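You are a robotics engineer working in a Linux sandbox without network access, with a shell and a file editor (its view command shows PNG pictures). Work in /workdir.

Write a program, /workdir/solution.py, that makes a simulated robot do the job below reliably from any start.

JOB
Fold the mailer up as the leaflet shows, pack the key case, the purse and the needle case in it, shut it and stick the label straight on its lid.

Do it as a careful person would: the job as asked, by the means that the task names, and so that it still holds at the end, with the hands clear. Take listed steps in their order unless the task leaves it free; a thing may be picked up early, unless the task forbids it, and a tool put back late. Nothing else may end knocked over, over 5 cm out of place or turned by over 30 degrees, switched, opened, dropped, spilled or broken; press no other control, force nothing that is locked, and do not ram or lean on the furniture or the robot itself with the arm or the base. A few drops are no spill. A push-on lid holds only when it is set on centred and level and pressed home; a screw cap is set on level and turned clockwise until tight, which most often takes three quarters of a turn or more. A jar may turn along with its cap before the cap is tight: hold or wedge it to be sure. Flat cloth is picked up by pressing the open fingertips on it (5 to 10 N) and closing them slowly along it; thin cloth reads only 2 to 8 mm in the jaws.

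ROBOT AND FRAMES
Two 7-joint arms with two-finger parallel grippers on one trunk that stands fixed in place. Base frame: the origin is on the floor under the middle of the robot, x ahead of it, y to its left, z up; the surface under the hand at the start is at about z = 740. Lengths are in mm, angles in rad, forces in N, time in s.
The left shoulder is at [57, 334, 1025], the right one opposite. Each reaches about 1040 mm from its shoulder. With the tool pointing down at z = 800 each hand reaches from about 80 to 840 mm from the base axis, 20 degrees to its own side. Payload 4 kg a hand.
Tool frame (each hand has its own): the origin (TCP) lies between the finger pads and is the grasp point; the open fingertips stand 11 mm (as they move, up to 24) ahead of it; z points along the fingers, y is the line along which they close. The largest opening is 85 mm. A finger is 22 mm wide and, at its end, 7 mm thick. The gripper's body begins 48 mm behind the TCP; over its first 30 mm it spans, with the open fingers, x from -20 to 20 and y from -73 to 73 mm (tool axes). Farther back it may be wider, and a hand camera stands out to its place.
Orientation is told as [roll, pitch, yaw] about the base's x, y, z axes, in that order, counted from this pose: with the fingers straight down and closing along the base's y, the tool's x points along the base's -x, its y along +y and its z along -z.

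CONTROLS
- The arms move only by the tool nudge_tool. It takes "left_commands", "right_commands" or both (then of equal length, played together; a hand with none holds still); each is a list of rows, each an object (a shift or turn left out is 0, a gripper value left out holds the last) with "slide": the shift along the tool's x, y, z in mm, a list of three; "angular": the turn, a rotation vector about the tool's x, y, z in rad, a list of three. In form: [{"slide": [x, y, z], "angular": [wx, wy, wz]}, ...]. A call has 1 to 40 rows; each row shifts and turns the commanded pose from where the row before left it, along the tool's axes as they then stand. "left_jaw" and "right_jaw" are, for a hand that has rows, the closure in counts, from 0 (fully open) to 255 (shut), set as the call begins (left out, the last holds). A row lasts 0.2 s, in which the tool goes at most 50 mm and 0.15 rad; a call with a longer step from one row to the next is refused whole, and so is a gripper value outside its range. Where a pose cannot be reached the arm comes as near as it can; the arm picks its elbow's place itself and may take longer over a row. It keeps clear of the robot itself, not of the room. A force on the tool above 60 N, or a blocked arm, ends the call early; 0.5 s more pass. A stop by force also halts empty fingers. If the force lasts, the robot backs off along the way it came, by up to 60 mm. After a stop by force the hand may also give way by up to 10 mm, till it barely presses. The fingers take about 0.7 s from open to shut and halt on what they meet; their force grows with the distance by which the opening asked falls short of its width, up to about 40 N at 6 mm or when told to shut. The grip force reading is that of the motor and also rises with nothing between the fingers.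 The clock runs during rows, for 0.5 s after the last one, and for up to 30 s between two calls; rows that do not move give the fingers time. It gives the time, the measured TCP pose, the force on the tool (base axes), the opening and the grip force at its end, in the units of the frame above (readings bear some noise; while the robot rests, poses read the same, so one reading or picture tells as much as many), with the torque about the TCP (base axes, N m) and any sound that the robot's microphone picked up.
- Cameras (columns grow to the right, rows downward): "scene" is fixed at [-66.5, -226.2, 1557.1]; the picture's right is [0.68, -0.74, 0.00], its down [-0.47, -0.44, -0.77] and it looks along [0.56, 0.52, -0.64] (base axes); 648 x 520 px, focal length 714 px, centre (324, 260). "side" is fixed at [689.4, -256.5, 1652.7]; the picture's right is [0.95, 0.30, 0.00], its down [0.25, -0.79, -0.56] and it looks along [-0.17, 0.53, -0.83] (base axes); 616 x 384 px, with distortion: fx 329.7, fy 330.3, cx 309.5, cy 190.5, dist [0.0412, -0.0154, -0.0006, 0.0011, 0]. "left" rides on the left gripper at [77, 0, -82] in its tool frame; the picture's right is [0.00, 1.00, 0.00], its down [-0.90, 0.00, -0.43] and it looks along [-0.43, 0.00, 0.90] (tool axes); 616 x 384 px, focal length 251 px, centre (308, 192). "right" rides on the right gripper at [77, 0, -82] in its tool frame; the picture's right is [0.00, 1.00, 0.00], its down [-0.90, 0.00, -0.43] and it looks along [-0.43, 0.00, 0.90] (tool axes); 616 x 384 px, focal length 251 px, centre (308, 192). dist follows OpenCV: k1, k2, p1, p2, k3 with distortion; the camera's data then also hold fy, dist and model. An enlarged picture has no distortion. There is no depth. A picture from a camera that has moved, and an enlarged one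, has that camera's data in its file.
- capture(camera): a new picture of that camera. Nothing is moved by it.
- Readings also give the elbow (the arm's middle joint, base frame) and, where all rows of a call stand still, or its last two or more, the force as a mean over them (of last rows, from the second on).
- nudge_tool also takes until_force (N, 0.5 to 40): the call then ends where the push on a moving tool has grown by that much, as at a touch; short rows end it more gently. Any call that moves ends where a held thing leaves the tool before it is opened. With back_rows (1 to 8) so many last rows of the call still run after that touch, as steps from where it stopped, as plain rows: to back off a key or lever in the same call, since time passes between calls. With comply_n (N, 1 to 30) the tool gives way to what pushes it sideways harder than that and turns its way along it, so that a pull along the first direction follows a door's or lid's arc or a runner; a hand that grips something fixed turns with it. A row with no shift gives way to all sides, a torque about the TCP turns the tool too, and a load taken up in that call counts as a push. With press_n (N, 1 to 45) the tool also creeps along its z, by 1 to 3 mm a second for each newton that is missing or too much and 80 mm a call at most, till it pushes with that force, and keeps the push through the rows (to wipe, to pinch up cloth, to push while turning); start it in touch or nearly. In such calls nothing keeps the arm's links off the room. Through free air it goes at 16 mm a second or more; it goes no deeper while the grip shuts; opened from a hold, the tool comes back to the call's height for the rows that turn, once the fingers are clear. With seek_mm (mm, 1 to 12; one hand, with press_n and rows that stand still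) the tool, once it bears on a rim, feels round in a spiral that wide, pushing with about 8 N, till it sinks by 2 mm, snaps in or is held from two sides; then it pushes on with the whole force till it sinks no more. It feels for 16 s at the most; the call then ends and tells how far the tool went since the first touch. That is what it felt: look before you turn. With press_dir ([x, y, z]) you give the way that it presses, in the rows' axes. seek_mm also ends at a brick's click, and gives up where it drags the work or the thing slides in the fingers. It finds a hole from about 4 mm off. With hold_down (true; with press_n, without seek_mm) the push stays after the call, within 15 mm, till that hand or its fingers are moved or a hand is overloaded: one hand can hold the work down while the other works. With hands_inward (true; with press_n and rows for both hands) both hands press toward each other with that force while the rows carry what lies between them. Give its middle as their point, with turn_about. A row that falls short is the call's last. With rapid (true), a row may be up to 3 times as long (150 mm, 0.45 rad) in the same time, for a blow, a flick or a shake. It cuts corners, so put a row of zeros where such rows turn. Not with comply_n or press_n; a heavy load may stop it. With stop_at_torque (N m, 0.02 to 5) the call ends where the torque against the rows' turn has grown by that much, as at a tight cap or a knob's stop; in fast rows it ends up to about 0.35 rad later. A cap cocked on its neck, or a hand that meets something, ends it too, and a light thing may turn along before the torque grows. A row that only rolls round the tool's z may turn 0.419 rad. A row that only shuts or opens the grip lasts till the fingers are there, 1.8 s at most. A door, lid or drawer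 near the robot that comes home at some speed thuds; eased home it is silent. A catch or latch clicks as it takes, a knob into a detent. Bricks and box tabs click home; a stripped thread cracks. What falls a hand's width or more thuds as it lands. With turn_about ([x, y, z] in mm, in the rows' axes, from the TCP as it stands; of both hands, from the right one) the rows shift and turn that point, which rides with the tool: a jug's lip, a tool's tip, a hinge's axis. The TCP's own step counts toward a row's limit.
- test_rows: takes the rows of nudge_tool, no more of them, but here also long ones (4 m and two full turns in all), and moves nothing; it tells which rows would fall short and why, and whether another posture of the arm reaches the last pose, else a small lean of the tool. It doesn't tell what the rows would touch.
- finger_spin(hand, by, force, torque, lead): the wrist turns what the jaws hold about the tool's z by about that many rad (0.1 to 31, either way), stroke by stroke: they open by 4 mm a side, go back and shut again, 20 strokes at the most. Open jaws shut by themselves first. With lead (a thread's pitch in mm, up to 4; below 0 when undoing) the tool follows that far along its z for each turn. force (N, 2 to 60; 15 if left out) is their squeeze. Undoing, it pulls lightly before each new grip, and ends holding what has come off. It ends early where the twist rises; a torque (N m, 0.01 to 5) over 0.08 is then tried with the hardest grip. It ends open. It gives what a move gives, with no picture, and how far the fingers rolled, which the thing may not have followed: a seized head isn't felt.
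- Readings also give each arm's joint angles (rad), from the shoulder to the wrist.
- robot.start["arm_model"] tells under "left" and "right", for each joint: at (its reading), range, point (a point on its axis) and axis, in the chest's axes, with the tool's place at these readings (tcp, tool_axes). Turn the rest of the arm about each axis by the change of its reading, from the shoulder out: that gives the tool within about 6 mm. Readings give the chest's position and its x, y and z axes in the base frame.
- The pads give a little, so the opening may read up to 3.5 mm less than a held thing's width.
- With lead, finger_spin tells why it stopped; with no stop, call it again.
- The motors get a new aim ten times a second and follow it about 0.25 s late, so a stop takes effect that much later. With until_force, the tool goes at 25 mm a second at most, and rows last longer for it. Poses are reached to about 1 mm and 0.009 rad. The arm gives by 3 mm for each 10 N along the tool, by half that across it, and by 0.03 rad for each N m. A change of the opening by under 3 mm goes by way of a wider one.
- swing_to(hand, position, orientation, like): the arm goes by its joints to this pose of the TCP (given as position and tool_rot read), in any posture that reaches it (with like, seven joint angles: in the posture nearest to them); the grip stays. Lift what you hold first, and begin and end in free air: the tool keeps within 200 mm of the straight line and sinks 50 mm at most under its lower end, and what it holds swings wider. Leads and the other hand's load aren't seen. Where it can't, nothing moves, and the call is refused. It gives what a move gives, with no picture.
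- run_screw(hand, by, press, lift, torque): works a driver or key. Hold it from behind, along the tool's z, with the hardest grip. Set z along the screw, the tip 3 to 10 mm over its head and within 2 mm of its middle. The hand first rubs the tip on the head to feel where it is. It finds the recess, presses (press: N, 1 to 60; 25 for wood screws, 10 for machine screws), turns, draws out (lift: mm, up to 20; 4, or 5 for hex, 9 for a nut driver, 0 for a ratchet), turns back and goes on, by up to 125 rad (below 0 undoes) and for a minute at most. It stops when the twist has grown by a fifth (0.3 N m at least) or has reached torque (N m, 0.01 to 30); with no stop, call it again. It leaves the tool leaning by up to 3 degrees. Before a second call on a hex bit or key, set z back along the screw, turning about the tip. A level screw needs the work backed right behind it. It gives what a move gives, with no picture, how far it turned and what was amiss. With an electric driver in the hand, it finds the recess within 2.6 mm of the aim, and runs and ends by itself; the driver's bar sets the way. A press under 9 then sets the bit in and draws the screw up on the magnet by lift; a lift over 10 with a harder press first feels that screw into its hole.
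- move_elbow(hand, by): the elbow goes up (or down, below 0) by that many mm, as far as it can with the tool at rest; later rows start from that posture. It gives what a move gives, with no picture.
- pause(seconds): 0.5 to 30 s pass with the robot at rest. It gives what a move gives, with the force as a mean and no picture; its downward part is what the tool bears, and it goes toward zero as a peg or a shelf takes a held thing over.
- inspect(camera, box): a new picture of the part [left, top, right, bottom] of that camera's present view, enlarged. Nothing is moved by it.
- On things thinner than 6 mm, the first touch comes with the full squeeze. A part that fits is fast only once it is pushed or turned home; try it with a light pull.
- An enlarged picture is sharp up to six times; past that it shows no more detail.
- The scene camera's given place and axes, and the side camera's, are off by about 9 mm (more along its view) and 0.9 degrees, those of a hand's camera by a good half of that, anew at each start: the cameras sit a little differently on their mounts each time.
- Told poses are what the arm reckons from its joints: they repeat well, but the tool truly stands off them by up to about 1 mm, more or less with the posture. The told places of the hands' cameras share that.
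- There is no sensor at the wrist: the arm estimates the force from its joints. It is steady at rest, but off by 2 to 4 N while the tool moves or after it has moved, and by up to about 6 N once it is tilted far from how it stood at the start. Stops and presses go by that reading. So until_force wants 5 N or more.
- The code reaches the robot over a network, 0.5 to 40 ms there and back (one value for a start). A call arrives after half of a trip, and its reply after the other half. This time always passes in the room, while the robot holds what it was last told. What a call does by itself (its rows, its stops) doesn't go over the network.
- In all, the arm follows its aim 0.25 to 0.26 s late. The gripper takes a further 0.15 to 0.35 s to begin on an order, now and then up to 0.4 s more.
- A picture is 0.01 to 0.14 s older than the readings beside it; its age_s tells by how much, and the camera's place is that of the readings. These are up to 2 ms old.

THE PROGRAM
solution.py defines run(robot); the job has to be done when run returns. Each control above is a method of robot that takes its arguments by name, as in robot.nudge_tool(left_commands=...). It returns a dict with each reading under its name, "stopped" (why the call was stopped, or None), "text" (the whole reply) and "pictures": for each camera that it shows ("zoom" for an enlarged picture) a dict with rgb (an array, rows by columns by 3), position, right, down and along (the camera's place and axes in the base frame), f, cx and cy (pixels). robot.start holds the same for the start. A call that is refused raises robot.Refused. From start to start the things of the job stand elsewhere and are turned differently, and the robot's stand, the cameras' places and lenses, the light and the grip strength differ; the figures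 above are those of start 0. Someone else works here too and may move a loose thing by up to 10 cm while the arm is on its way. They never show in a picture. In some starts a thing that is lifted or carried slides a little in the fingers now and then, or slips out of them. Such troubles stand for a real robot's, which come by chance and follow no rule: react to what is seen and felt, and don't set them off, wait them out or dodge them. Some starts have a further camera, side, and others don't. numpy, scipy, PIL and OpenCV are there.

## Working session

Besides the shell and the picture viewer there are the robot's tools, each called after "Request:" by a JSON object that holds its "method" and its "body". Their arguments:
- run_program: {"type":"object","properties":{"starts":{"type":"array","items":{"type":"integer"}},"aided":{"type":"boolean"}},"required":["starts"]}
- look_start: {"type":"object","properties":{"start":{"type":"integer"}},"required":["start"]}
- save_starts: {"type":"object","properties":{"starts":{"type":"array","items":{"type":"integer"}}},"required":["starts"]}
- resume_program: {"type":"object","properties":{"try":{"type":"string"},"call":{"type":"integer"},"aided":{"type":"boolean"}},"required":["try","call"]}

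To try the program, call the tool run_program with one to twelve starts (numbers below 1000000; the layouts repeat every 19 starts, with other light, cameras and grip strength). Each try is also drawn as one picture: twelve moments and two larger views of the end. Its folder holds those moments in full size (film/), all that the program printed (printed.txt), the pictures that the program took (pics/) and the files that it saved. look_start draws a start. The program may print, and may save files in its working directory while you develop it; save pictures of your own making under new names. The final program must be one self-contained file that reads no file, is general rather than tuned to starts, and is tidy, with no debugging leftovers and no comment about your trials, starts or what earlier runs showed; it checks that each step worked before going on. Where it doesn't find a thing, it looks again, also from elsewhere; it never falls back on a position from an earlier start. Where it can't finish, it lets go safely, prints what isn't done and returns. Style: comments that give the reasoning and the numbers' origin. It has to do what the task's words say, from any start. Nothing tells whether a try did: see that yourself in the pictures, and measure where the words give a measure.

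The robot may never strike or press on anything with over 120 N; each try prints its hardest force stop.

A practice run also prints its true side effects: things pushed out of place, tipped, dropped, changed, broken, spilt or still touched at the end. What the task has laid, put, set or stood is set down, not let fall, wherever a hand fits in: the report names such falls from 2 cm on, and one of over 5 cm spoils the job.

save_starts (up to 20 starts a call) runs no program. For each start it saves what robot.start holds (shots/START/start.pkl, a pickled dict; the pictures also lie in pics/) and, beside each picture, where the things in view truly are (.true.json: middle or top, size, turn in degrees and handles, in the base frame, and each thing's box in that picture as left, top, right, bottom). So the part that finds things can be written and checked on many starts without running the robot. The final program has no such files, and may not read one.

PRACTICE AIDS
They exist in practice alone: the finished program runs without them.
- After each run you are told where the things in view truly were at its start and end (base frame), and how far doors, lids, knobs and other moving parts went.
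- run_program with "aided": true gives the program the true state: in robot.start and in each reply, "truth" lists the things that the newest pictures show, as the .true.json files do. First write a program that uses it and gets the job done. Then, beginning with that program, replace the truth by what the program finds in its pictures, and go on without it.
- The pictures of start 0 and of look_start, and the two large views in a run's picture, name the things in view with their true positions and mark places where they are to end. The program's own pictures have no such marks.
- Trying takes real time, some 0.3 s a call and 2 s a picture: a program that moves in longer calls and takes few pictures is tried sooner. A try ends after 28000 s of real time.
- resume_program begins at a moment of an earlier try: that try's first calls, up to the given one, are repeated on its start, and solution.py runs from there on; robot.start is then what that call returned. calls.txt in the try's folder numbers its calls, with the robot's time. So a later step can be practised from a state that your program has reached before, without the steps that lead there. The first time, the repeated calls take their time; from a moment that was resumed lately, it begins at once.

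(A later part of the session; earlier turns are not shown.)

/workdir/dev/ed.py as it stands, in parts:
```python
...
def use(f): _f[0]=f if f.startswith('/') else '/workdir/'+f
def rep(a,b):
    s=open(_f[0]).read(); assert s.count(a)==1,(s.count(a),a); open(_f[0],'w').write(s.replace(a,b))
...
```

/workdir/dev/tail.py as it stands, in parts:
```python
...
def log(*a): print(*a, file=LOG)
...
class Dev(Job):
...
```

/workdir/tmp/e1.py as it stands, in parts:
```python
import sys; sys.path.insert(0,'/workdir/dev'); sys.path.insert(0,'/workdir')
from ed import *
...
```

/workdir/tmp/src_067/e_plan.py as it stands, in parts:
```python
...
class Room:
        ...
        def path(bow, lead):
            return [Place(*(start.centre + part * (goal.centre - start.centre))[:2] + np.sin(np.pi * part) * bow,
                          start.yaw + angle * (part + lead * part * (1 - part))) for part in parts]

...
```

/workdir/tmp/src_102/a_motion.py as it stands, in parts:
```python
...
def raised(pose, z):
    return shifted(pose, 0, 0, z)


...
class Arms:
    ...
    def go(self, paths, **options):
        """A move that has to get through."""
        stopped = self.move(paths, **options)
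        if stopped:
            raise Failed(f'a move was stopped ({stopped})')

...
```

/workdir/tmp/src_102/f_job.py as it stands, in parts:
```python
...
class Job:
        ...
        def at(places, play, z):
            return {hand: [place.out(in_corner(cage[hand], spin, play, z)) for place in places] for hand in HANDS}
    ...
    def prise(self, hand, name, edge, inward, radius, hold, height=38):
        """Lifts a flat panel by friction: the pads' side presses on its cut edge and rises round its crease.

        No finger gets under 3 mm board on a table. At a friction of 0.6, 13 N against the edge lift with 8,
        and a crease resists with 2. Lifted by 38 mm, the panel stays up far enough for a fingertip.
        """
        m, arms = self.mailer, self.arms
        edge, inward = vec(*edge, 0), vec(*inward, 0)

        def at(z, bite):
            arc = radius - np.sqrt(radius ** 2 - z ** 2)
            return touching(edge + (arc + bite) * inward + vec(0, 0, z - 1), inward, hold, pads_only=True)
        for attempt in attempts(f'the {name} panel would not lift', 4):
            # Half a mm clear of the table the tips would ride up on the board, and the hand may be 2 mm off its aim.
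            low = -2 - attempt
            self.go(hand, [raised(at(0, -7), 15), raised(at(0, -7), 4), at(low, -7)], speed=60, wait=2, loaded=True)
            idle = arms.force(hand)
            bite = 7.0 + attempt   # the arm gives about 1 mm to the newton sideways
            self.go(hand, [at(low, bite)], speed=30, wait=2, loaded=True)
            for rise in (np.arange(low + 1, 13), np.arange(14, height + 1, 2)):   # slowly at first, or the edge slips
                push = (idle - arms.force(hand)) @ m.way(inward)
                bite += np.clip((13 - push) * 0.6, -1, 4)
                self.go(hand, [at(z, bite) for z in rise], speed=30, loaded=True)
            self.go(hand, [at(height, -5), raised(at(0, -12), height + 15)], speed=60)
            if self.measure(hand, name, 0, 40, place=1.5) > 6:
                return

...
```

View /workdir/runs/102_start154/film.png

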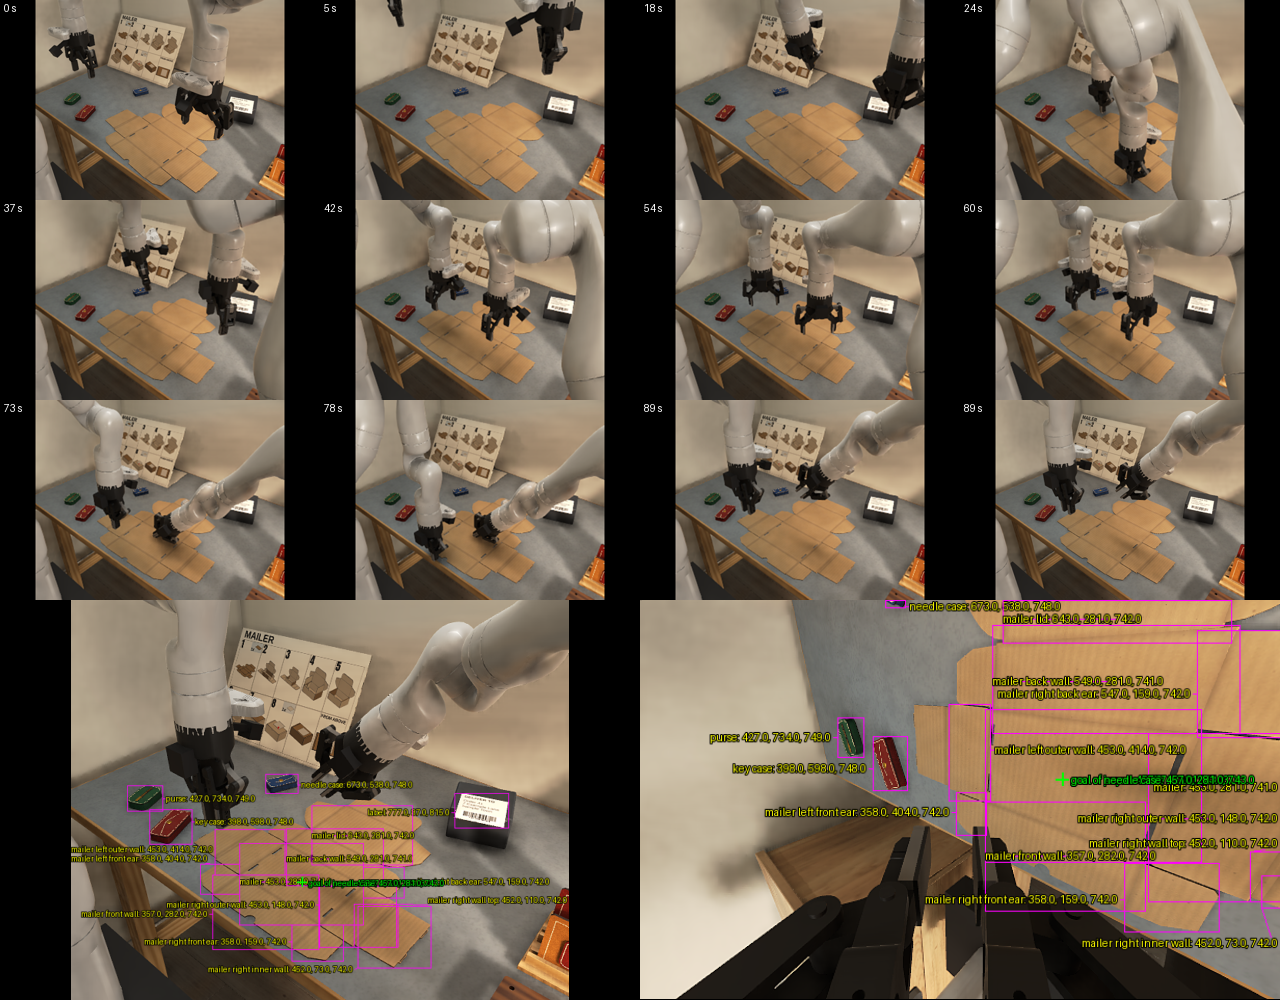

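View /workdir/runs/102_start157/film.png

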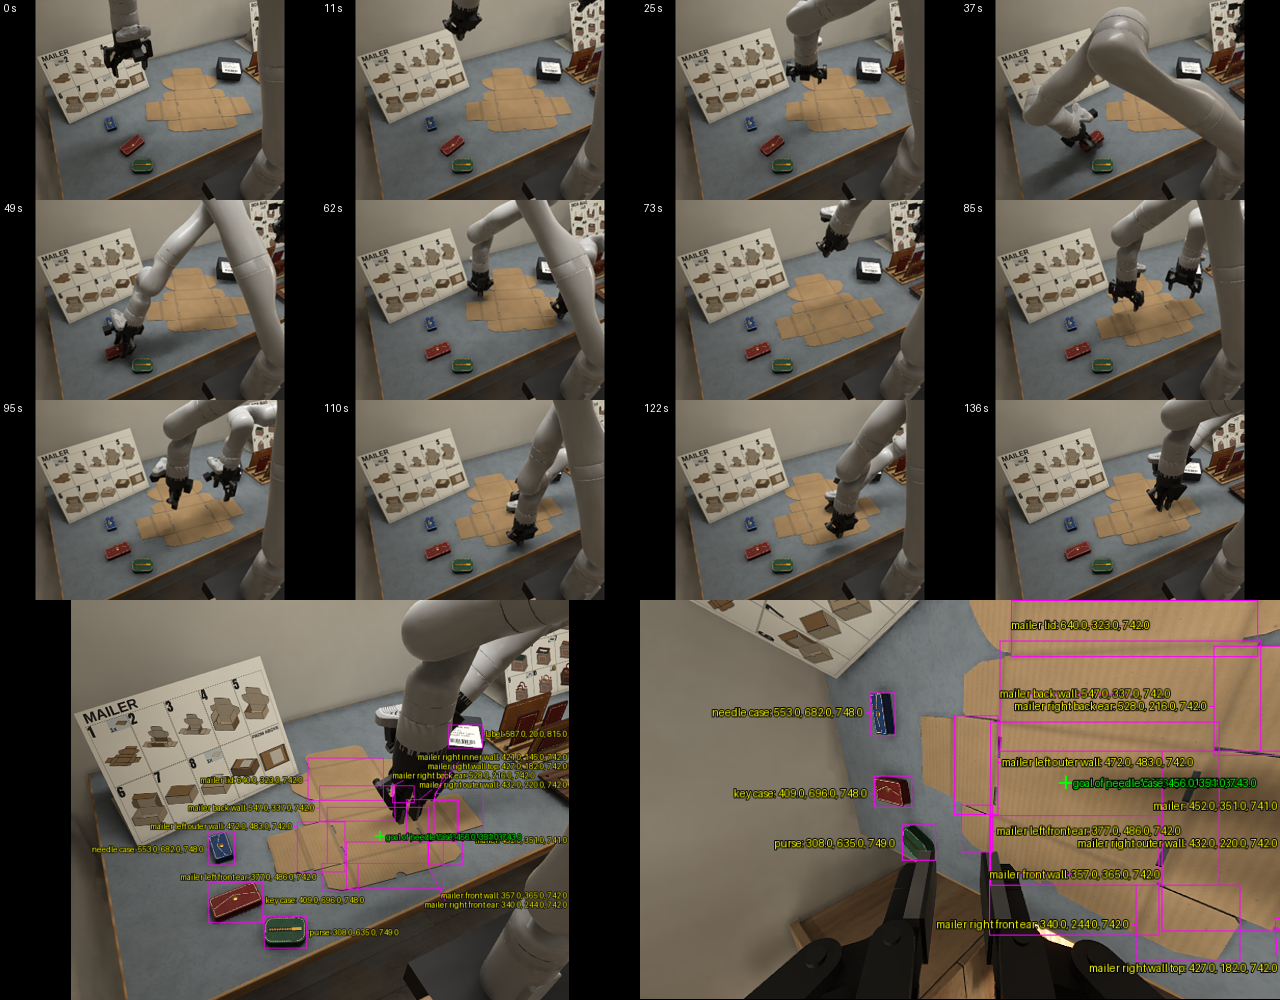

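```bash
cd /workdir; tail -45 runs/102_start157/calls.txt | cut -c1-200; ls runs/102_start157/pics | tail -12; sed -n 1,140p src/f_job.py; grep -n "def go" -A48 src/a_motion.py
```

```text
45 66.2 s nudge_tool
46 67.2 s nudge_tool
47 69.0 s nudge_tool
48 71.8 s nudge_tool
49 72.8 s pause
50 72.8 s capture
51 75.7 s nudge_tool
52 77.3 s nudge_tool
53 79.0 s nudge_tool
54 80.1 s pause
55 80.1 s capture
56 81.9 s move_elbow
57 82.9 s pause
58 83.0 s capture
59 84.5 s nudge_tool
60 86.0 s nudge_tool
61 87.8 s nudge_tool
62 89.5 s nudge_tool
63 91.0 s move_elbow
64 92.0 s pause
65 92.1 s capture
66 93.1 s pause
67 93.2 s capture
68 94.9 s nudge_tool
69 96.7 s nudge_tool
70 98.7 s nudge_tool
71 101.9 s nudge_tool
72 103.3 s nudge_tool
73 104.4 s nudge_tool
74 105.5 s pause
75 105.5 s capture
76 110.1 s nudge_tool
77 111.6 s nudge_tool
78 115.0 s nudge_tool
79 116.1 s nudge_tool
80 117.4 s nudge_tool
81 121.3 s nudge_tool
82 122.5 s nudge_tool
83 123.5 s pause
84 123.5 s capture
85 125.6 s nudge_tool
86 127.4 s nudge_tool
87 130.7 s nudge_tool
88 132.4 s nudge_tool
89 135.8 s nudge_tool
068_left.json
068_left.png
071_right.json
071_right.png
080_left.json
080_left.png
082_right.json
082_right.png
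092_left.json
092_left.png
104_left.json
104_left.png


# ------------------------------------------------------------------------------------------------ the job

# Pairs of poses 350 to 370 mm over the table. The cameras are pitched by 25 degrees, so the first pair looks
# ahead and the second straight down; the spare ones look from the sides, behind what hid a thing.
SURVEY = [{'left': (400, 600, 1110, 0, 0, 180), 'right': (400, 30, 1110, 0, 0, 180)},
          {'left': (560, 520, 1110, -25, 0, 0), 'right': (560, -20, 1110, -25, 0, 0)}]
SURVEY_SPARE = [{'left': (540, 560, 1090, 0, 0, 90), 'right': (480, -60, 1090, 0, 0, 90)},
                {'left': (450, 660, 1090, 0, 0, 0), 'right': (480, -100, 1090, 0, 0, -80)}]
# In the mailer's frame: on the bottom between the raised walls, leaning and facing away from the other hand.
HOLD_IN = {'left': (-42, -5, 3, -15, 0, 180), 'right': (42, -5, 3, 15, 0, 0)}
CAMERA_FRONT = {'left': 258.0, 'right': 270.0}   # spins with the camera to the front, as far as the last joints go
LID_VIEW = (-150, -30, 240, -20, 0, 180)         # the left camera sees lid, flap and left wing from the side
FLAP_VIEW = (-70, 110, 280, -20, 0, 180)         # and from here while the lid is only half up
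PINCHED = 38                                     # the fingertips hold the flap so far from its crease
STRIP_UP = 20                                    # a finger passes under a strip that is raised so far
IN_FINGERS = 1.2                                 # shut jaws read 0.3 mm on nothing and 2.7 on the board
FAST = 240                                       # mm a second; a row of 0.2 s may be 50 mm long


class Job:
    """The steps of the job. `go`, `both` and `hold` take poses in the mailer's frame, `arms` in the robot's."""

    def __init__(self, robot):
        self.arms = Arms(robot)
        self.cameras = {hand: Camera() for hand in HANDS}
        self.mailer = self.label = self.room = self.packing = self.shutting = None
        self.items = {}
        self.holder = None    # the hand that pins the mailer down, its opening and its force
        self.carried = None   # the item in the left hand

    # -------------------------------------------------------------------------------- moving and looking

    def go(self, hand, path, opening=None, **options):
        self.both({hand: path}, jaws=None if opening is None else {hand: opening}, **options)

    def both(self, paths, **options):
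        arms, holding = self.arms, self.holder and self.holder[0]
        was = holding and arms.pose(holding)
        stopped = arms.move({hand: list(map(self.mailer.out, path)) for hand, path in paths.items()}, **options)
        ahead = arms.ahead
        if stopped and f'({holding} hand)' in stopped:
            # An overload ends the holding hand's push: it takes hold again and the other one goes on.
            self.pin(*self.holder)
            stopped = arms.move(ahead, **options)
        elif stopped and 'short by' in stopped:
            # An elbow may be in the way.
            for hand in HANDS:
                if hand != holding:
                    arms.set_elbow(hand)
            stopped = arms.move(ahead, **options)
        if stopped:
            raise Failed(f'a move was stopped ({stopped})')
        if holding:   # if the holding hand gives way, the mailer goes with it
            self.mailer.centre[:2] += (arms.pose(holding) - was)[:2]

    def where(self, hand):
        return self.mailer.into(self.arms.pose(hand))

    def view(self, hand):
        self.arms.set_elbow(hand)
        self.arms.wait(0.5)   # a picture is older than its camera's told place, so the arm has to be at rest
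        picture = self.arms.note(self.arms.robot.capture(camera=hand))['pictures'][hand]
        return View(picture, self.cameras[hand], self.arms.width(hand))

    def views(self, hand):
        return [self.view(one) for one in (HANDS if hand == 'both' else [hand])]

    def look(self, hand, place=2.0, **creases):
        """Finds the mailer anew. If the pictures don't bear the fit out, a hand looks again from higher up."""
        mover = 'left' if hand == 'both' else hand
        here = self.where(mover)
        for attempt in attempts('the mailer was lost from sight'):
            if attempt:
                self.go(mover, [raised(here, 50 * attempt)])
            views, fit = self.views(hand), self.mailer.changed()
            fit_shifted(fit, views, {'place': place, **creases})
            if quality(fit, views) > -0.15:
                break
        if attempt:
            self.go(mover, [here])
        self.mailer.become(fit)

    def measure(self, hand, name, low, high, place=0.5, **creases):
        """How far a crease is folded, from low to high."""
        return fit_crease(self.mailer, self.views(hand), name, low, high, {'place': place, **creases})

    def pin(self, hand, opening, newtons):
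        self.arms.aim[hand] = self.arms.pose(hand)
        self.arms.press(hand, newtons, hold_down=True, jaws={hand: opening})
        self.holder = hand, opening, newtons

    def hold(self, hand, pose, opening=0, newtons=32, over=130):
        """Pins the mailer down. With a friction of 0.4 on the table, 32 N match the 13 N that prise a panel up."""
        self.go(hand, [raised(vec(*pose), over), raised(vec(*pose), 5)], opening)
        self.pin(hand, opening, newtons)

    def let_go(self, way_out=None):
        """The holding hand leans away from the other one, so it leaves along its own axis."""
        hand, self.holder = self.holder[0], None
        self.arms.aim[hand] = self.arms.pose(hand)
        clear = raised(self.where(hand), 25)   # the arm's give under the push takes up most of this
        self.go(hand, [clear], speed=60, wait=1)
        self.go(hand, way_out or [at_least(backed(clear, 50), 135)])

    def park(self, hand, spin=None):
        """Takes a hand out to its own side, where it is free to turn."""
        here = self.mailer.into(self.arms.aim[hand])
        aside = vec(SIDE[hand] * 240, -10, 170, SIDE[hand] * 10, 0)
        self.go(hand, [at_least(here, 130), np.r_[aside, here[5]]], speed=FAST)
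        self.arms.unflip(hand)
        self.go(hand, [np.r_[aside, here[5] if spin is None else spin]], speed=FAST)
        self.arms.set_elbow(hand)

    # -------------------------------------------------------------------------------- finding things, making room

    def survey(self):
        """Finds everything from above, and from the blank's outline how the cameras sit on the hands."""
        for attempt in attempts('not everything was found on the table'):
            if attempt != 1:   # the second attempt adds the spare views, the third begins afresh
                views = []
            for poses in SURVEY_SPARE if attempt == 1 else SURVEY:
                self.arms.go({hand: [pose] for hand, pose in poses.items()}, speed=FAST, jaws=dict(left=0, right=0))
                views += self.views('both')
            self.mailer = find_blank(views)
            if self.mailer is None:
                continue
            fit_mailer(self.mailer, views, {'place': 20}, list(self.cameras.values()))
            self.items = {name: find_item(name, views) for name in ITEMS}
            self.label = find_label(views)
            if self.label and all(self.items.values()):
                break
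        self.room = Room(*obstacles(views, self.mailer, self.items, self.label), self.label)

    def make_room(self):
        """Drags the blank to where both arms reach all of it, and first moves items that lie in the way."""
        m, room = self.mailer, self.room
        goal, self.packing = room.folding_place(self.items), room.packing_place()
        self.shutting = room.shutting_place(self.packing.yaw)
354:    def go(self, paths, **options):
355-        """A move that has to get through."""
356-        stopped = self.move(paths, **options)
357-        if stopped:
358-            raise Failed(f'a move was stopped ({stopped})')
359-
360-    def press(self, hand, newtons, path=None, wait=3, **options):
361-        """Pushes straight down, where the hand is or along a path."""
362-        down = axes_of(self.aim[hand]).T @ vec(0, 0, -1)
363-        self.move({hand: path or [self.aim[hand]]}, wait=wait, press_n=newtons, press_dir=down.tolist(), **options)
364-
365-    def wait(self, seconds):
366-        self.note(self.robot.pause(seconds=seconds))
367-
368-    def set_elbow(self, hand, inward=70):
369-        """The elbow drifts sideways as the wrist turns and stays there, where it may bar the other arm.
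370-
371-        This takes it back up, or, if `elbow_out` is set and it has drifted outward, down to that angle.
372-        """
373-        line = unit(wrist_of(self.pose(hand)) - SHOULDER[hand])
374-        outward = SIDE[hand] * unit(np.cross(line, [0, 0, 1]))
375-        upward = SIDE[hand] * np.cross(outward, line)
376-        out, up = np.array([outward, upward]) @ (self.reading[hand + '_elbow'] - SHOULDER[hand])
377-        if self.elbow_out[hand] and out > 30:
378-            by = (np.hypot(out, up) * cosd(self.elbow_out[hand]) - up) * upward[2]
379-        else:
380-            by = 0 if -inward < out < 70 else 300   # 300 is more than it can rise
381-        if abs(by) > 25:
382-            self.note(self.robot.move_elbow(hand=hand, by=float(by)))
383-
384-    def unflip(self, hand):
385-        """A wrist that has gone through its straight position soon meets a joint's limit; this turns it back.
386-
387-        It is done high up and with the hand nearly along the forearm, where the swing hardly moves the fingers.
388-        """
389-        joints, here = self.reading[hand + '_joint angles'], self.aim[hand]
390-        if joints[5] > 0 and abs(joints[4]) < 1.5:
391-            return
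392-        bearing = {'left': 20, 'right': 35}[hand]
393-        ahead = vec(cosd(bearing), sind(bearing))
394-        high, over = np.r_[SHOULDER[hand][:2] + 630 * ahead, TABLE + 445, -55 * ahead], at_least(here, TABLE + 300)
395-        posture = [SIDE[hand] * float(np.radians(bearing)), 0.2, 0, 1.6, 0, 0.4, 0]   # elbow up, wrist bent down
396-        self.move({hand: [over, np.r_[high, here[5]]]}, speed=240)
397-        for attempt in attempts(f'the {hand} wrist could not be turned back', 6):
398-            # swing_to may find no way to one pose and yet find one to its neighbour.
399-            goal = raised(np.r_[high, bearing + (0, 30, -30)[attempt % 3]], 15 * attempt)
400-            angles = Rotation.from_matrix(axes_of(goal) @ TOLD_AXES).as_euler('xyz')
401-            with contextlib.suppress(self.robot.Refused):
402-                self.note(self.robot.swing_to(hand=hand, position=tcp_of(goal).tolist(),
```

```bash
cd /workdir; grep -n "    def move" -A62 src/a_motion.py; cat dev/build.sh; cat dev/harness.py 2>/dev/null | head -120; grep -n "prise(" src/*.py; for d in runs/100_* runs/101_*; do echo $d $(stat -c %y $d/solution.py | cut -c12-19) $(stat -c %y $d/calls.txt | cut -c12-19) $(tail -1 $d/calls.txt); done
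```

```text
318:    def move(self, paths, speed=200.0, spin_rate=None, jaws=None, wait=0, loaded=False, **options):
319-        """Moves hands along {hand: [poses]}. Gives why the move was stopped, or None.
320-
321-        `jaws` is {hand: opening}; `wait` adds rows that stand still. The arm is soft, so a hand that bears
322-        on something (`loaded`) lags behind its aim, and the next move has to go on from the aim.
323-        """
324-        options.update({hand + '_jaw': jaw_counts(opening) for hand, opening in (jaws or {}).items()})
325-        self.ahead = {hand: [np.asarray(pose, float) for pose in path] for hand, path in paths.items()}
326-        nearest = np.inf
327-        for _ in range(40):
328-            count = max(map(len, self.ahead.values()))
329-            stopped, self.ahead = self.play(self.ahead, speed, spin_rate, wait, not loaded, options)
330-            miss = 0.0
331-            for hand, path in self.ahead.items():
332-                now = self.pose(hand, path[0][5])
333-                off = np.linalg.norm((now - path[0]) * (1, 1, 1, 2, 2, 2))   # a degree counts as 2 mm
334-                self.aim[hand] = now if stopped or 'press_n' in options or (off > 2 and not loaded) else path[0]
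335-                miss = max(miss, off)
336-            if stopped and 'short by' in stopped:
337-                # At the edge of its reach the arm keeps heading for a pose while it still gets nearer to it.
338-                # Poses out there lie in free air, where coming within 25 mm will do.
339-                if miss < nearest - 3 or max(map(len, self.ahead.values())) < count:
340-                    nearest = miss
341-                elif miss > 25:
342-                    return stopped
343-                elif count == 1:
344-                    return None
345-                else:
346-                    self.ahead, nearest = {hand: path[1:] or path for hand, path in self.ahead.items()}, np.inf
347-            elif stopped and 'left the tool' in stopped:
348-                # Card that merely lay against both fingers counts as held. Real loads are checked by the callers.
349-                wait //= 2
350-            else:
351-                break
352-        return stopped
353-
354-    def go(self, paths, **options):
355-        """A move that has to get through."""
356-        stopped = self.move(paths, **options)
357-        if stopped:
358-            raise Failed(f'a move was stopped ({stopped})')
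359-
360-    def press(self, hand, newtons, path=None, wait=3, **options):
361-        """Pushes straight down, where the hand is or along a path."""
362-        down = axes_of(self.aim[hand]).T @ vec(0, 0, -1)
363-        self.move({hand: path or [self.aim[hand]]}, wait=wait, press_n=newtons, press_dir=down.tolist(), **options)
364-
365-    def wait(self, seconds):
366-        self.note(self.robot.pause(seconds=seconds))
367-
368-    def set_elbow(self, hand, inward=70):
369-        """The elbow drifts sideways as the wrist turns and stays there, where it may bar the other arm.
370-
371-        This takes it back up, or, if `elbow_out` is set and it has drifted outward, down to that angle.
372-        """
373-        line = unit(wrist_of(self.pose(hand)) - SHOULDER[hand])
374-        outward = SIDE[hand] * unit(np.cross(line, [0, 0, 1]))
375-        upward = SIDE[hand] * np.cross(outward, line)
376-        out, up = np.array([outward, upward]) @ (self.reading[hand + '_elbow'] - SHOULDER[hand])
377-        if self.elbow_out[hand] and out > 30:
378-            by = (np.hypot(out, up) * cosd(self.elbow_out[hand]) - up) * upward[2]
379-        else:
380-            by = 0 if -inward < out < 70 else 300   # 300 is more than it can rise
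#!/bin/bash
# build.sh final | build.sh 'dev_run arguments' [state file]   (extra code on tmp/extra.py if EXTRA=1)
cd /workdir
if [ "$1" = final ]; then cat src/*.py > solution.py; else
cat src/*.py dev/tail.py > solution.py
[ -n "$EXTRA" ] && cat tmp/extra.py >> solution.py
if [ -n "$2" ]; then echo "STATE='$(cat $2)'" >> solution.py; else echo "STATE=None" >> solution.py; fi
printf "\ndef run(robot):\n    dev_run(robot, state=STATE, $1)\n" >> solution.py; fi
python -m py_compile solution.py && wc -l solution.py
src/f_job.py:363:    def prise(self, hand, name, edge, inward, radius, hold, height=38):
src/f_job.py:406:                self.prise('left', 'front', (u, FRONT_EDGE), (0, 1), 69, hold)
src/f_job.py:438:        def prise():
src/f_job.py:439:            self.prise('left', 'flap', (0, FLAP_EDGE), (0, -1), FLAP_LENGTH, hold)
src/f_job.py:445:        prise()
src/f_job.py:454:                prise()
src/f_job.py:596:            self.prise(side, inner, (s * STRIP_EDGE, 0), (-s, 0), 72, (0, 0, 90), height=50)
runs/100_start123 15:57:43 00:00:00 76 101.7 s nudge_tool
runs/100_start142 15:57:42 00:00:00 60 82.4 s nudge_tool
runs/101_start135 16:03:14 00:00:00 82 110.8 s nudge_tool
runs/101_start136 16:02:45 00:00:00 83 111.2 s nudge_tool
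runs/101_start137 16:02:47 00:00:00 82 112.8 s nudge_tool
runs/101_start141 16:02:44 00:00:00 82 106.6 s nudge_tool
runs/101_start142 16:02:46 00:00:00 83 108.2 s nudge_tool
```

View /workdir/runs/102_start158/film.png

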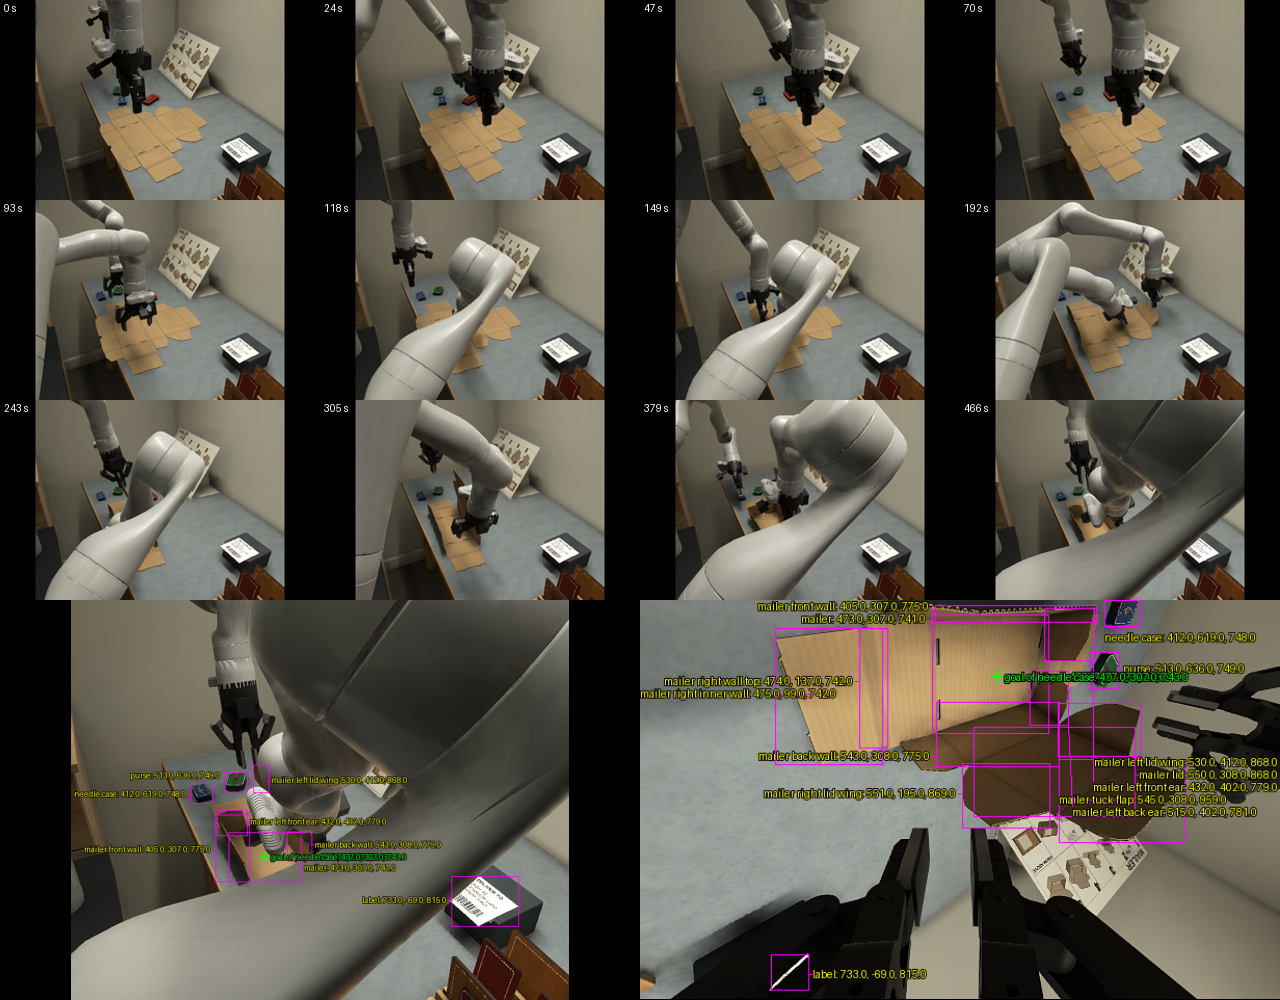

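```bash
cd /workdir; python - <<'E'
import sys
sys.path.insert(0,'/workdir/dev')
from ed import *
use('src/f_job.py')
rep("""            self.go(hand, [raised(at(0, -7), 15), raised(at(0, -7), 4), at(low, -7)], speed=60, wait=2, loaded=True)
""","""            self.go(hand, [raised(at(0, -7), 15), raised(at(0, -7), 5)], speed=60, loaded=True)
            # Hard tips meet a hard table: the jolt grows with the speed, and at 60 N the arm stops.
            self.go(hand, [at(low, -7)], speed=10, wait=2, loaded=True)
""")
E
sed -n 1,90p dev/tail.py; grep -n "    def play" -A40 src/a_motion.py; dev/build.sh "until='front_wall'"
```

```text
# =========================================================================== development harness
import pickle, time, traceback, base64
np.set_printoptions(precision=1, suppress=True, linewidth=200)
TRUE = {n: 'mailer ' + {'front': 'front wall', 'back': 'back wall', 'flap': 'tuck flap'}.get(n, n.replace('outer', 'outer wall').replace('inner', 'inner wall').replace('top', 'wall top').replace('wing', 'lid wing')) for n in PANELS if n != 'bottom'}
LIM = np.array([3.05, 2.2, 3.05, 2.53, 3.05, 2.03, 3.05])
LOG = open('log.txt', 'w', buffering=1)
def log(*a): print(*a, file=LOG)
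short = lambda n: ''.join(w[0] for w in n.split()) if ' ' in n else n


class Spy:
    def __init__(s, robot, n=0):
        s._r, s.start, s.Refused, s.n, s.T, s.new, s.t, s.trace = robot, robot.start, robot.Refused, n, {}, {}, 0, []
        s.take(robot.start)

    def take(s, r):
        t = r.get('truth') or []
        s.new = {x['name']: x for x in (t['things'] if isinstance(t, dict) else t)}
        s.T.update(s.new)

    def __getattr__(s, name):
        def call(**k):
            s.n += 1
            try: r = getattr(s._r, name)(**k)
            except s.Refused as e:
                log('  #%d REFUSED %s' % (s.n, str(e)[:300])); raise
            if name in ('capture', 'inspect'): s.take(r)
            s.t = r.get('t', s.t)
            if name == 'test_rows' and 'short' in r['text']: log('  #%d test of %d rows: %s' % (s.n, len(k['left_commands']), r['text'][:160]))
            if name == 'swing_to': log('  #%d swing %s %.0f s from %s to %s' % (s.n, k['hand'], r['t'] - s.trace[-1][2]['t'], np.round(s.trace[-1][2][k['hand'] + '_joint angles'], 1).tolist(), np.round(r[k['hand'] + '_joint angles'], 1).tolist()))
            if name != 'capture' and 'left_position' in r:
                s.trace.append((s.n, name, {a: b for a, b in r.items() if a not in ('pictures', 'truth')}, {a: b for a, b in k.items() if 'commands' not in a}))
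                for h in HANDS:
                    q = np.array(r[h + '_joint angles'])
                    if (h + '_commands' in k) and ((LIM - np.abs(q)).min() < 0.02 or q[3] < 0.05): log('  #%d limit %s %s' % (s.n, h, np.round(q, 2).tolist()))
                if r['stopped'] and 'as much as was asked' not in r['stopped']: log('  #%d STOP %s' % (s.n, r['stopped'][:110]))
                for l in r['text'].split('\n'):
                    if 'short by' in l or re.search('click|thud|crack|sound', l): log('  #%d %s' % (s.n, l[:200]))
            return r
        return call


def true_mailer(T):
    P, Q = [], []
    for n, (par, pt, way, _) in PANELS.items():
        if par == 'bottom' and TRUE[n] in T: P.append(pt); Q.append(T[TRUE[n]]['pivot'][:2])
    if 'mailer' in T: P.append((0, 0)); Q.append(T['mailer']['centre'][:2])
    if len(P) < 2: return None
    P, Q = np.array(P, float), np.array(Q); p, q = P - P.mean(0), Q - Q.mean(0)
    a = np.degrees(np.arctan2((p[:, 0] * q[:, 1] - p[:, 1] * q[:, 0]).sum(), (p * q).sum()))
    if 'mailer' in T and len(P) < 4: a = T['mailer']['yaw']
    m = Mailer(*(Q.mean(0) - turn_z(a)[:2, :2] @ P.mean(0)), a)
    m.angles = {n: T[k]['now'] for n, k in TRUE.items() if k in T}
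    return m


class Dev(Job):
    FALLBACK = False

    def __init__(s, robot):
        super().__init__(robot); s.spy = robot; s.records = []; s.tag = ''
        def logged(m, v, f=fit_raised_lid):
            f(m, v); s.report(('raised',), ['back', 'lid', 'flap'])
        globals()['fit_raised_lid'] = logged
        def logged2(m, v, side, f=fit_strip):
            f(m, v, side); T = {}
            for r in s.records[-2:]: T.update(r['truth'])
            s.spy.new = T; s.report(('strip',), strip_of(side))
        globals()['fit_strip'] = logged2

    def view(s, hand):
        v = s.last = super().view(hand); m = s.mailer
        s.records.append(dict(n=s.spy.n, hand=hand, tag=s.tag, w=s.arms.width(hand), mount=v.camera.mount.copy(), table=v.camera.table, truth=s.spy.new,
                              belief=m and (*m.centre[:2], m.yaw, dict(m.angles)), poses={h: s.arms.pose(h) for h in HANDS}, widths={h: s.arms.width(h) for h in HANDS}))
        return v

    def report(s, what, names=(), fallback=True):
        m, t = s.mailer, true_mailer(s.spy.new)
        s.records[-1].update(what=what, after=(*m.centre[:2], m.yaw, dict(m.angles)))
        if t is None:
            return log('#%d t%.0f %s %s' % (s.spy.n, s.spy.t, s.tag, what[0]), m.centre[:2], '%.1f' % m.yaw, *['%s=%.0f' % (short(n), m.angles[n]) for n in names])
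        d = t.local(m.centre)[:2]; dy = wrap(m.yaw - t.yaw)
        off = {n: m.angles[n] - a for n, a in t.angles.items()}
        bad = np.hypot(*d) > 5 or abs(dy) > 2 or any(abs(off.get(n, 0)) > 8 for n in names)
        log('#%d t%.0f %s %s at %s %.0f err %s %.1f' % (s.spy.n, s.spy.t, s.tag, what[0], t.centre[:2].round().astype(int), t.yaw, d, dy),
            *['%s=%.0f(%.0f)' % (short(n), m.angles[n], t.angles.get(n, np.nan)) for n in names], '|',
            *['%s %.0f(%.0f)' % (short(n), m.angles[n], t.angles[n]) for n, o in off.items() if abs(o) > 6 and n not in names],
            *(['tilt', s.spy.new['mailer']['tilt']] if s.spy.new.get('mailer', {}).get('tilt') else []), 'q%.2f' % agreement(m, [s.last]).mean(), '<<< BAD' if bad else '')
293:    def play(self, paths, speed, spin_rate, wait, free, options):
294-        """Sends the rows of a move. Gives why they were stopped, or None, and the poses not yet passed.
295-
296-        The elbow drifts by nearly half of what the hand turns, and furniture may stand beside it,
297-        so a move through free air is cut after each 50 degrees to set the elbow right.
298-        """
299-        rows, legs = self.rows(paths, speed, spin_rate)
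300-        turned = np.cumsum([max(np.linalg.norm(row['angular']) for row in pair) for pair in zip(*rows.values())])
301-        pieces = int(np.degrees(turned[-1]) / 50) + 1 if free else 1
302-        cuts = sorted({*range(0, len(legs) + wait, CALL_ROWS), len(legs) + wait,
303-                       *np.searchsorted(turned, turned[-1] * np.arange(1, pieces) / pieces).tolist()})
304-        for first, last in zip(cuts, cuts[1:]):
305-            if free and first:
306-                for hand in paths:
307-                    self.set_elbow(hand, inward=200)
308-            commands = {hand + '_commands': (rows[hand] + [{'slide': [0, 0, 0]}] * wait)[first:last] for hand in paths}
309-            reply = self.note(self.robot.nudge_tool(**commands, **options))
310-            short = re.search(r'.*short by.*', reply['text'])
311-            stopped = reply['stopped'] or (short and short[0])
312-            if stopped:
313-                row = re.search(r'row (\d+)', stopped)
314-                leg = legs[min(first + int(row[1]), len(legs)) - 1] if row else legs[-1]
315-                return stopped, {hand: path[min(leg, len(path) - 1):] for hand, path in paths.items()}
316-        return None, {hand: path[-1:] for hand, path in paths.items()}
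317-
318-    def move(self, paths, speed=200.0, spin_rate=None, jaws=None, wait=0, loaded=False, **options):
319-        """Moves hands along {hand: [poses]}. Gives why the move was stopped, or None.
320-
321-        `jaws` is {hand: opening}; `wait` adds rows that stand still. The arm is soft, so a hand that bears
322-        on something (`loaded`) lags behind its aim, and the next move has to go on from the aim.
323-        """
324-        options.update({hand + '_jaw': jaw_counts(opening) for hand, opening in (jaws or {}).items()})
325-        self.ahead = {hand: [np.asarray(pose, float) for pose in path] for hand, path in paths.items()}
326-        nearest = np.inf
327-        for _ in range(40):
328-            count = max(map(len, self.ahead.values()))
329-            stopped, self.ahead = self.play(self.ahead, speed, spin_rate, wait, not loaded, options)
330-            miss = 0.0
331-            for hand, path in self.ahead.items():
332-                now = self.pose(hand, path[0][5])
333-                off = np.linalg.norm((now - path[0]) * (1, 1, 1, 2, 2, 2))   # a degree counts as 2 mm
2486 solution.py
```

```bash
cd /workdir; cat > tmp/extra.py <<'E'

_prise = Dev.prise
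def _logged_prise(s, hand, name, *a, **k):
    first = len(s.spy.trace)
    try:
        return _prise(s, hand, name, *a, **k)
    finally:
        for n, what, r, _ in s.spy.trace[first:]:
            if what == 'nudge_tool':
                log('   prise %s #%d t%.1f z %.1f F %s %s' % (name, n, r['t'], r[hand + '_position'][2], np.round(r[hand + '_contact_force']), (r['stopped'] or '')[:40]))
Dev.prise = _logged_prise
E
EXTRA=1 dev/build.sh "until='back_wall'"; grep -n "def dev_run" -A32 dev/tail.py | head -50
```

```text
2497 solution.py
180:def dev_run(robot, until=None, state=None, first=None, extra=None, cls=None):
181-    import zlib
182-    spy = Spy(robot); job = (cls or Dev)(spy); t0 = time.time()
183-    steps = job.steps(); names = [f.__name__ for _, f in steps]
184-    if state: job.restore(pickle.loads(zlib.decompress(base64.b64decode(state))))
185-    try:
186-        for (_, step), name in list(zip(steps, names))[names.index(first) if first else 0:]:
187-            if name == until: break
188-            job.tag = name
189-            open('state_%s.txt' % name, 'wb').write(base64.b64encode(zlib.compress(pickle.dumps(job.state()))))
190-            log('== %s #%d t%.0f real %.0f' % (name, spy.n, spy.t, time.time() - t0))
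191-            step()
192-        if extra: extra(job)
193-        print('OK t%.0f real %.0f' % (spy.t, time.time() - t0)); log('OK t%.0f real %.0f' % (spy.t, time.time() - t0))
194-    except (Failed, robot.Refused) as e:
195-        print('FAILED in', job.tag, e); log('FAILED #%d t%.0f' % (spy.n, spy.t), job.tag, e, [l.split(', in ')[1].split()[0] + ':' + re.search(r'line (\d+)', l)[1] for l in traceback.format_tb(e.__traceback__) if ', in ' in l][1:])
196-        for c in ('scene', *HANDS): spy.capture(camera=c)
197-        log({short(n): spy.T[k]['now'] for n, k in TRUE.items() if k in spy.T})
198-        job.withdraw()
199-    except Exception:
200-        log(traceback.format_exc()); print(traceback.format_exc()[-400:])
201-    finally:
202-        pickle.dump(job.records, open('records.pkl', 'wb')); pickle.dump(spy.trace, open('trace.pkl', 'wb'))
```

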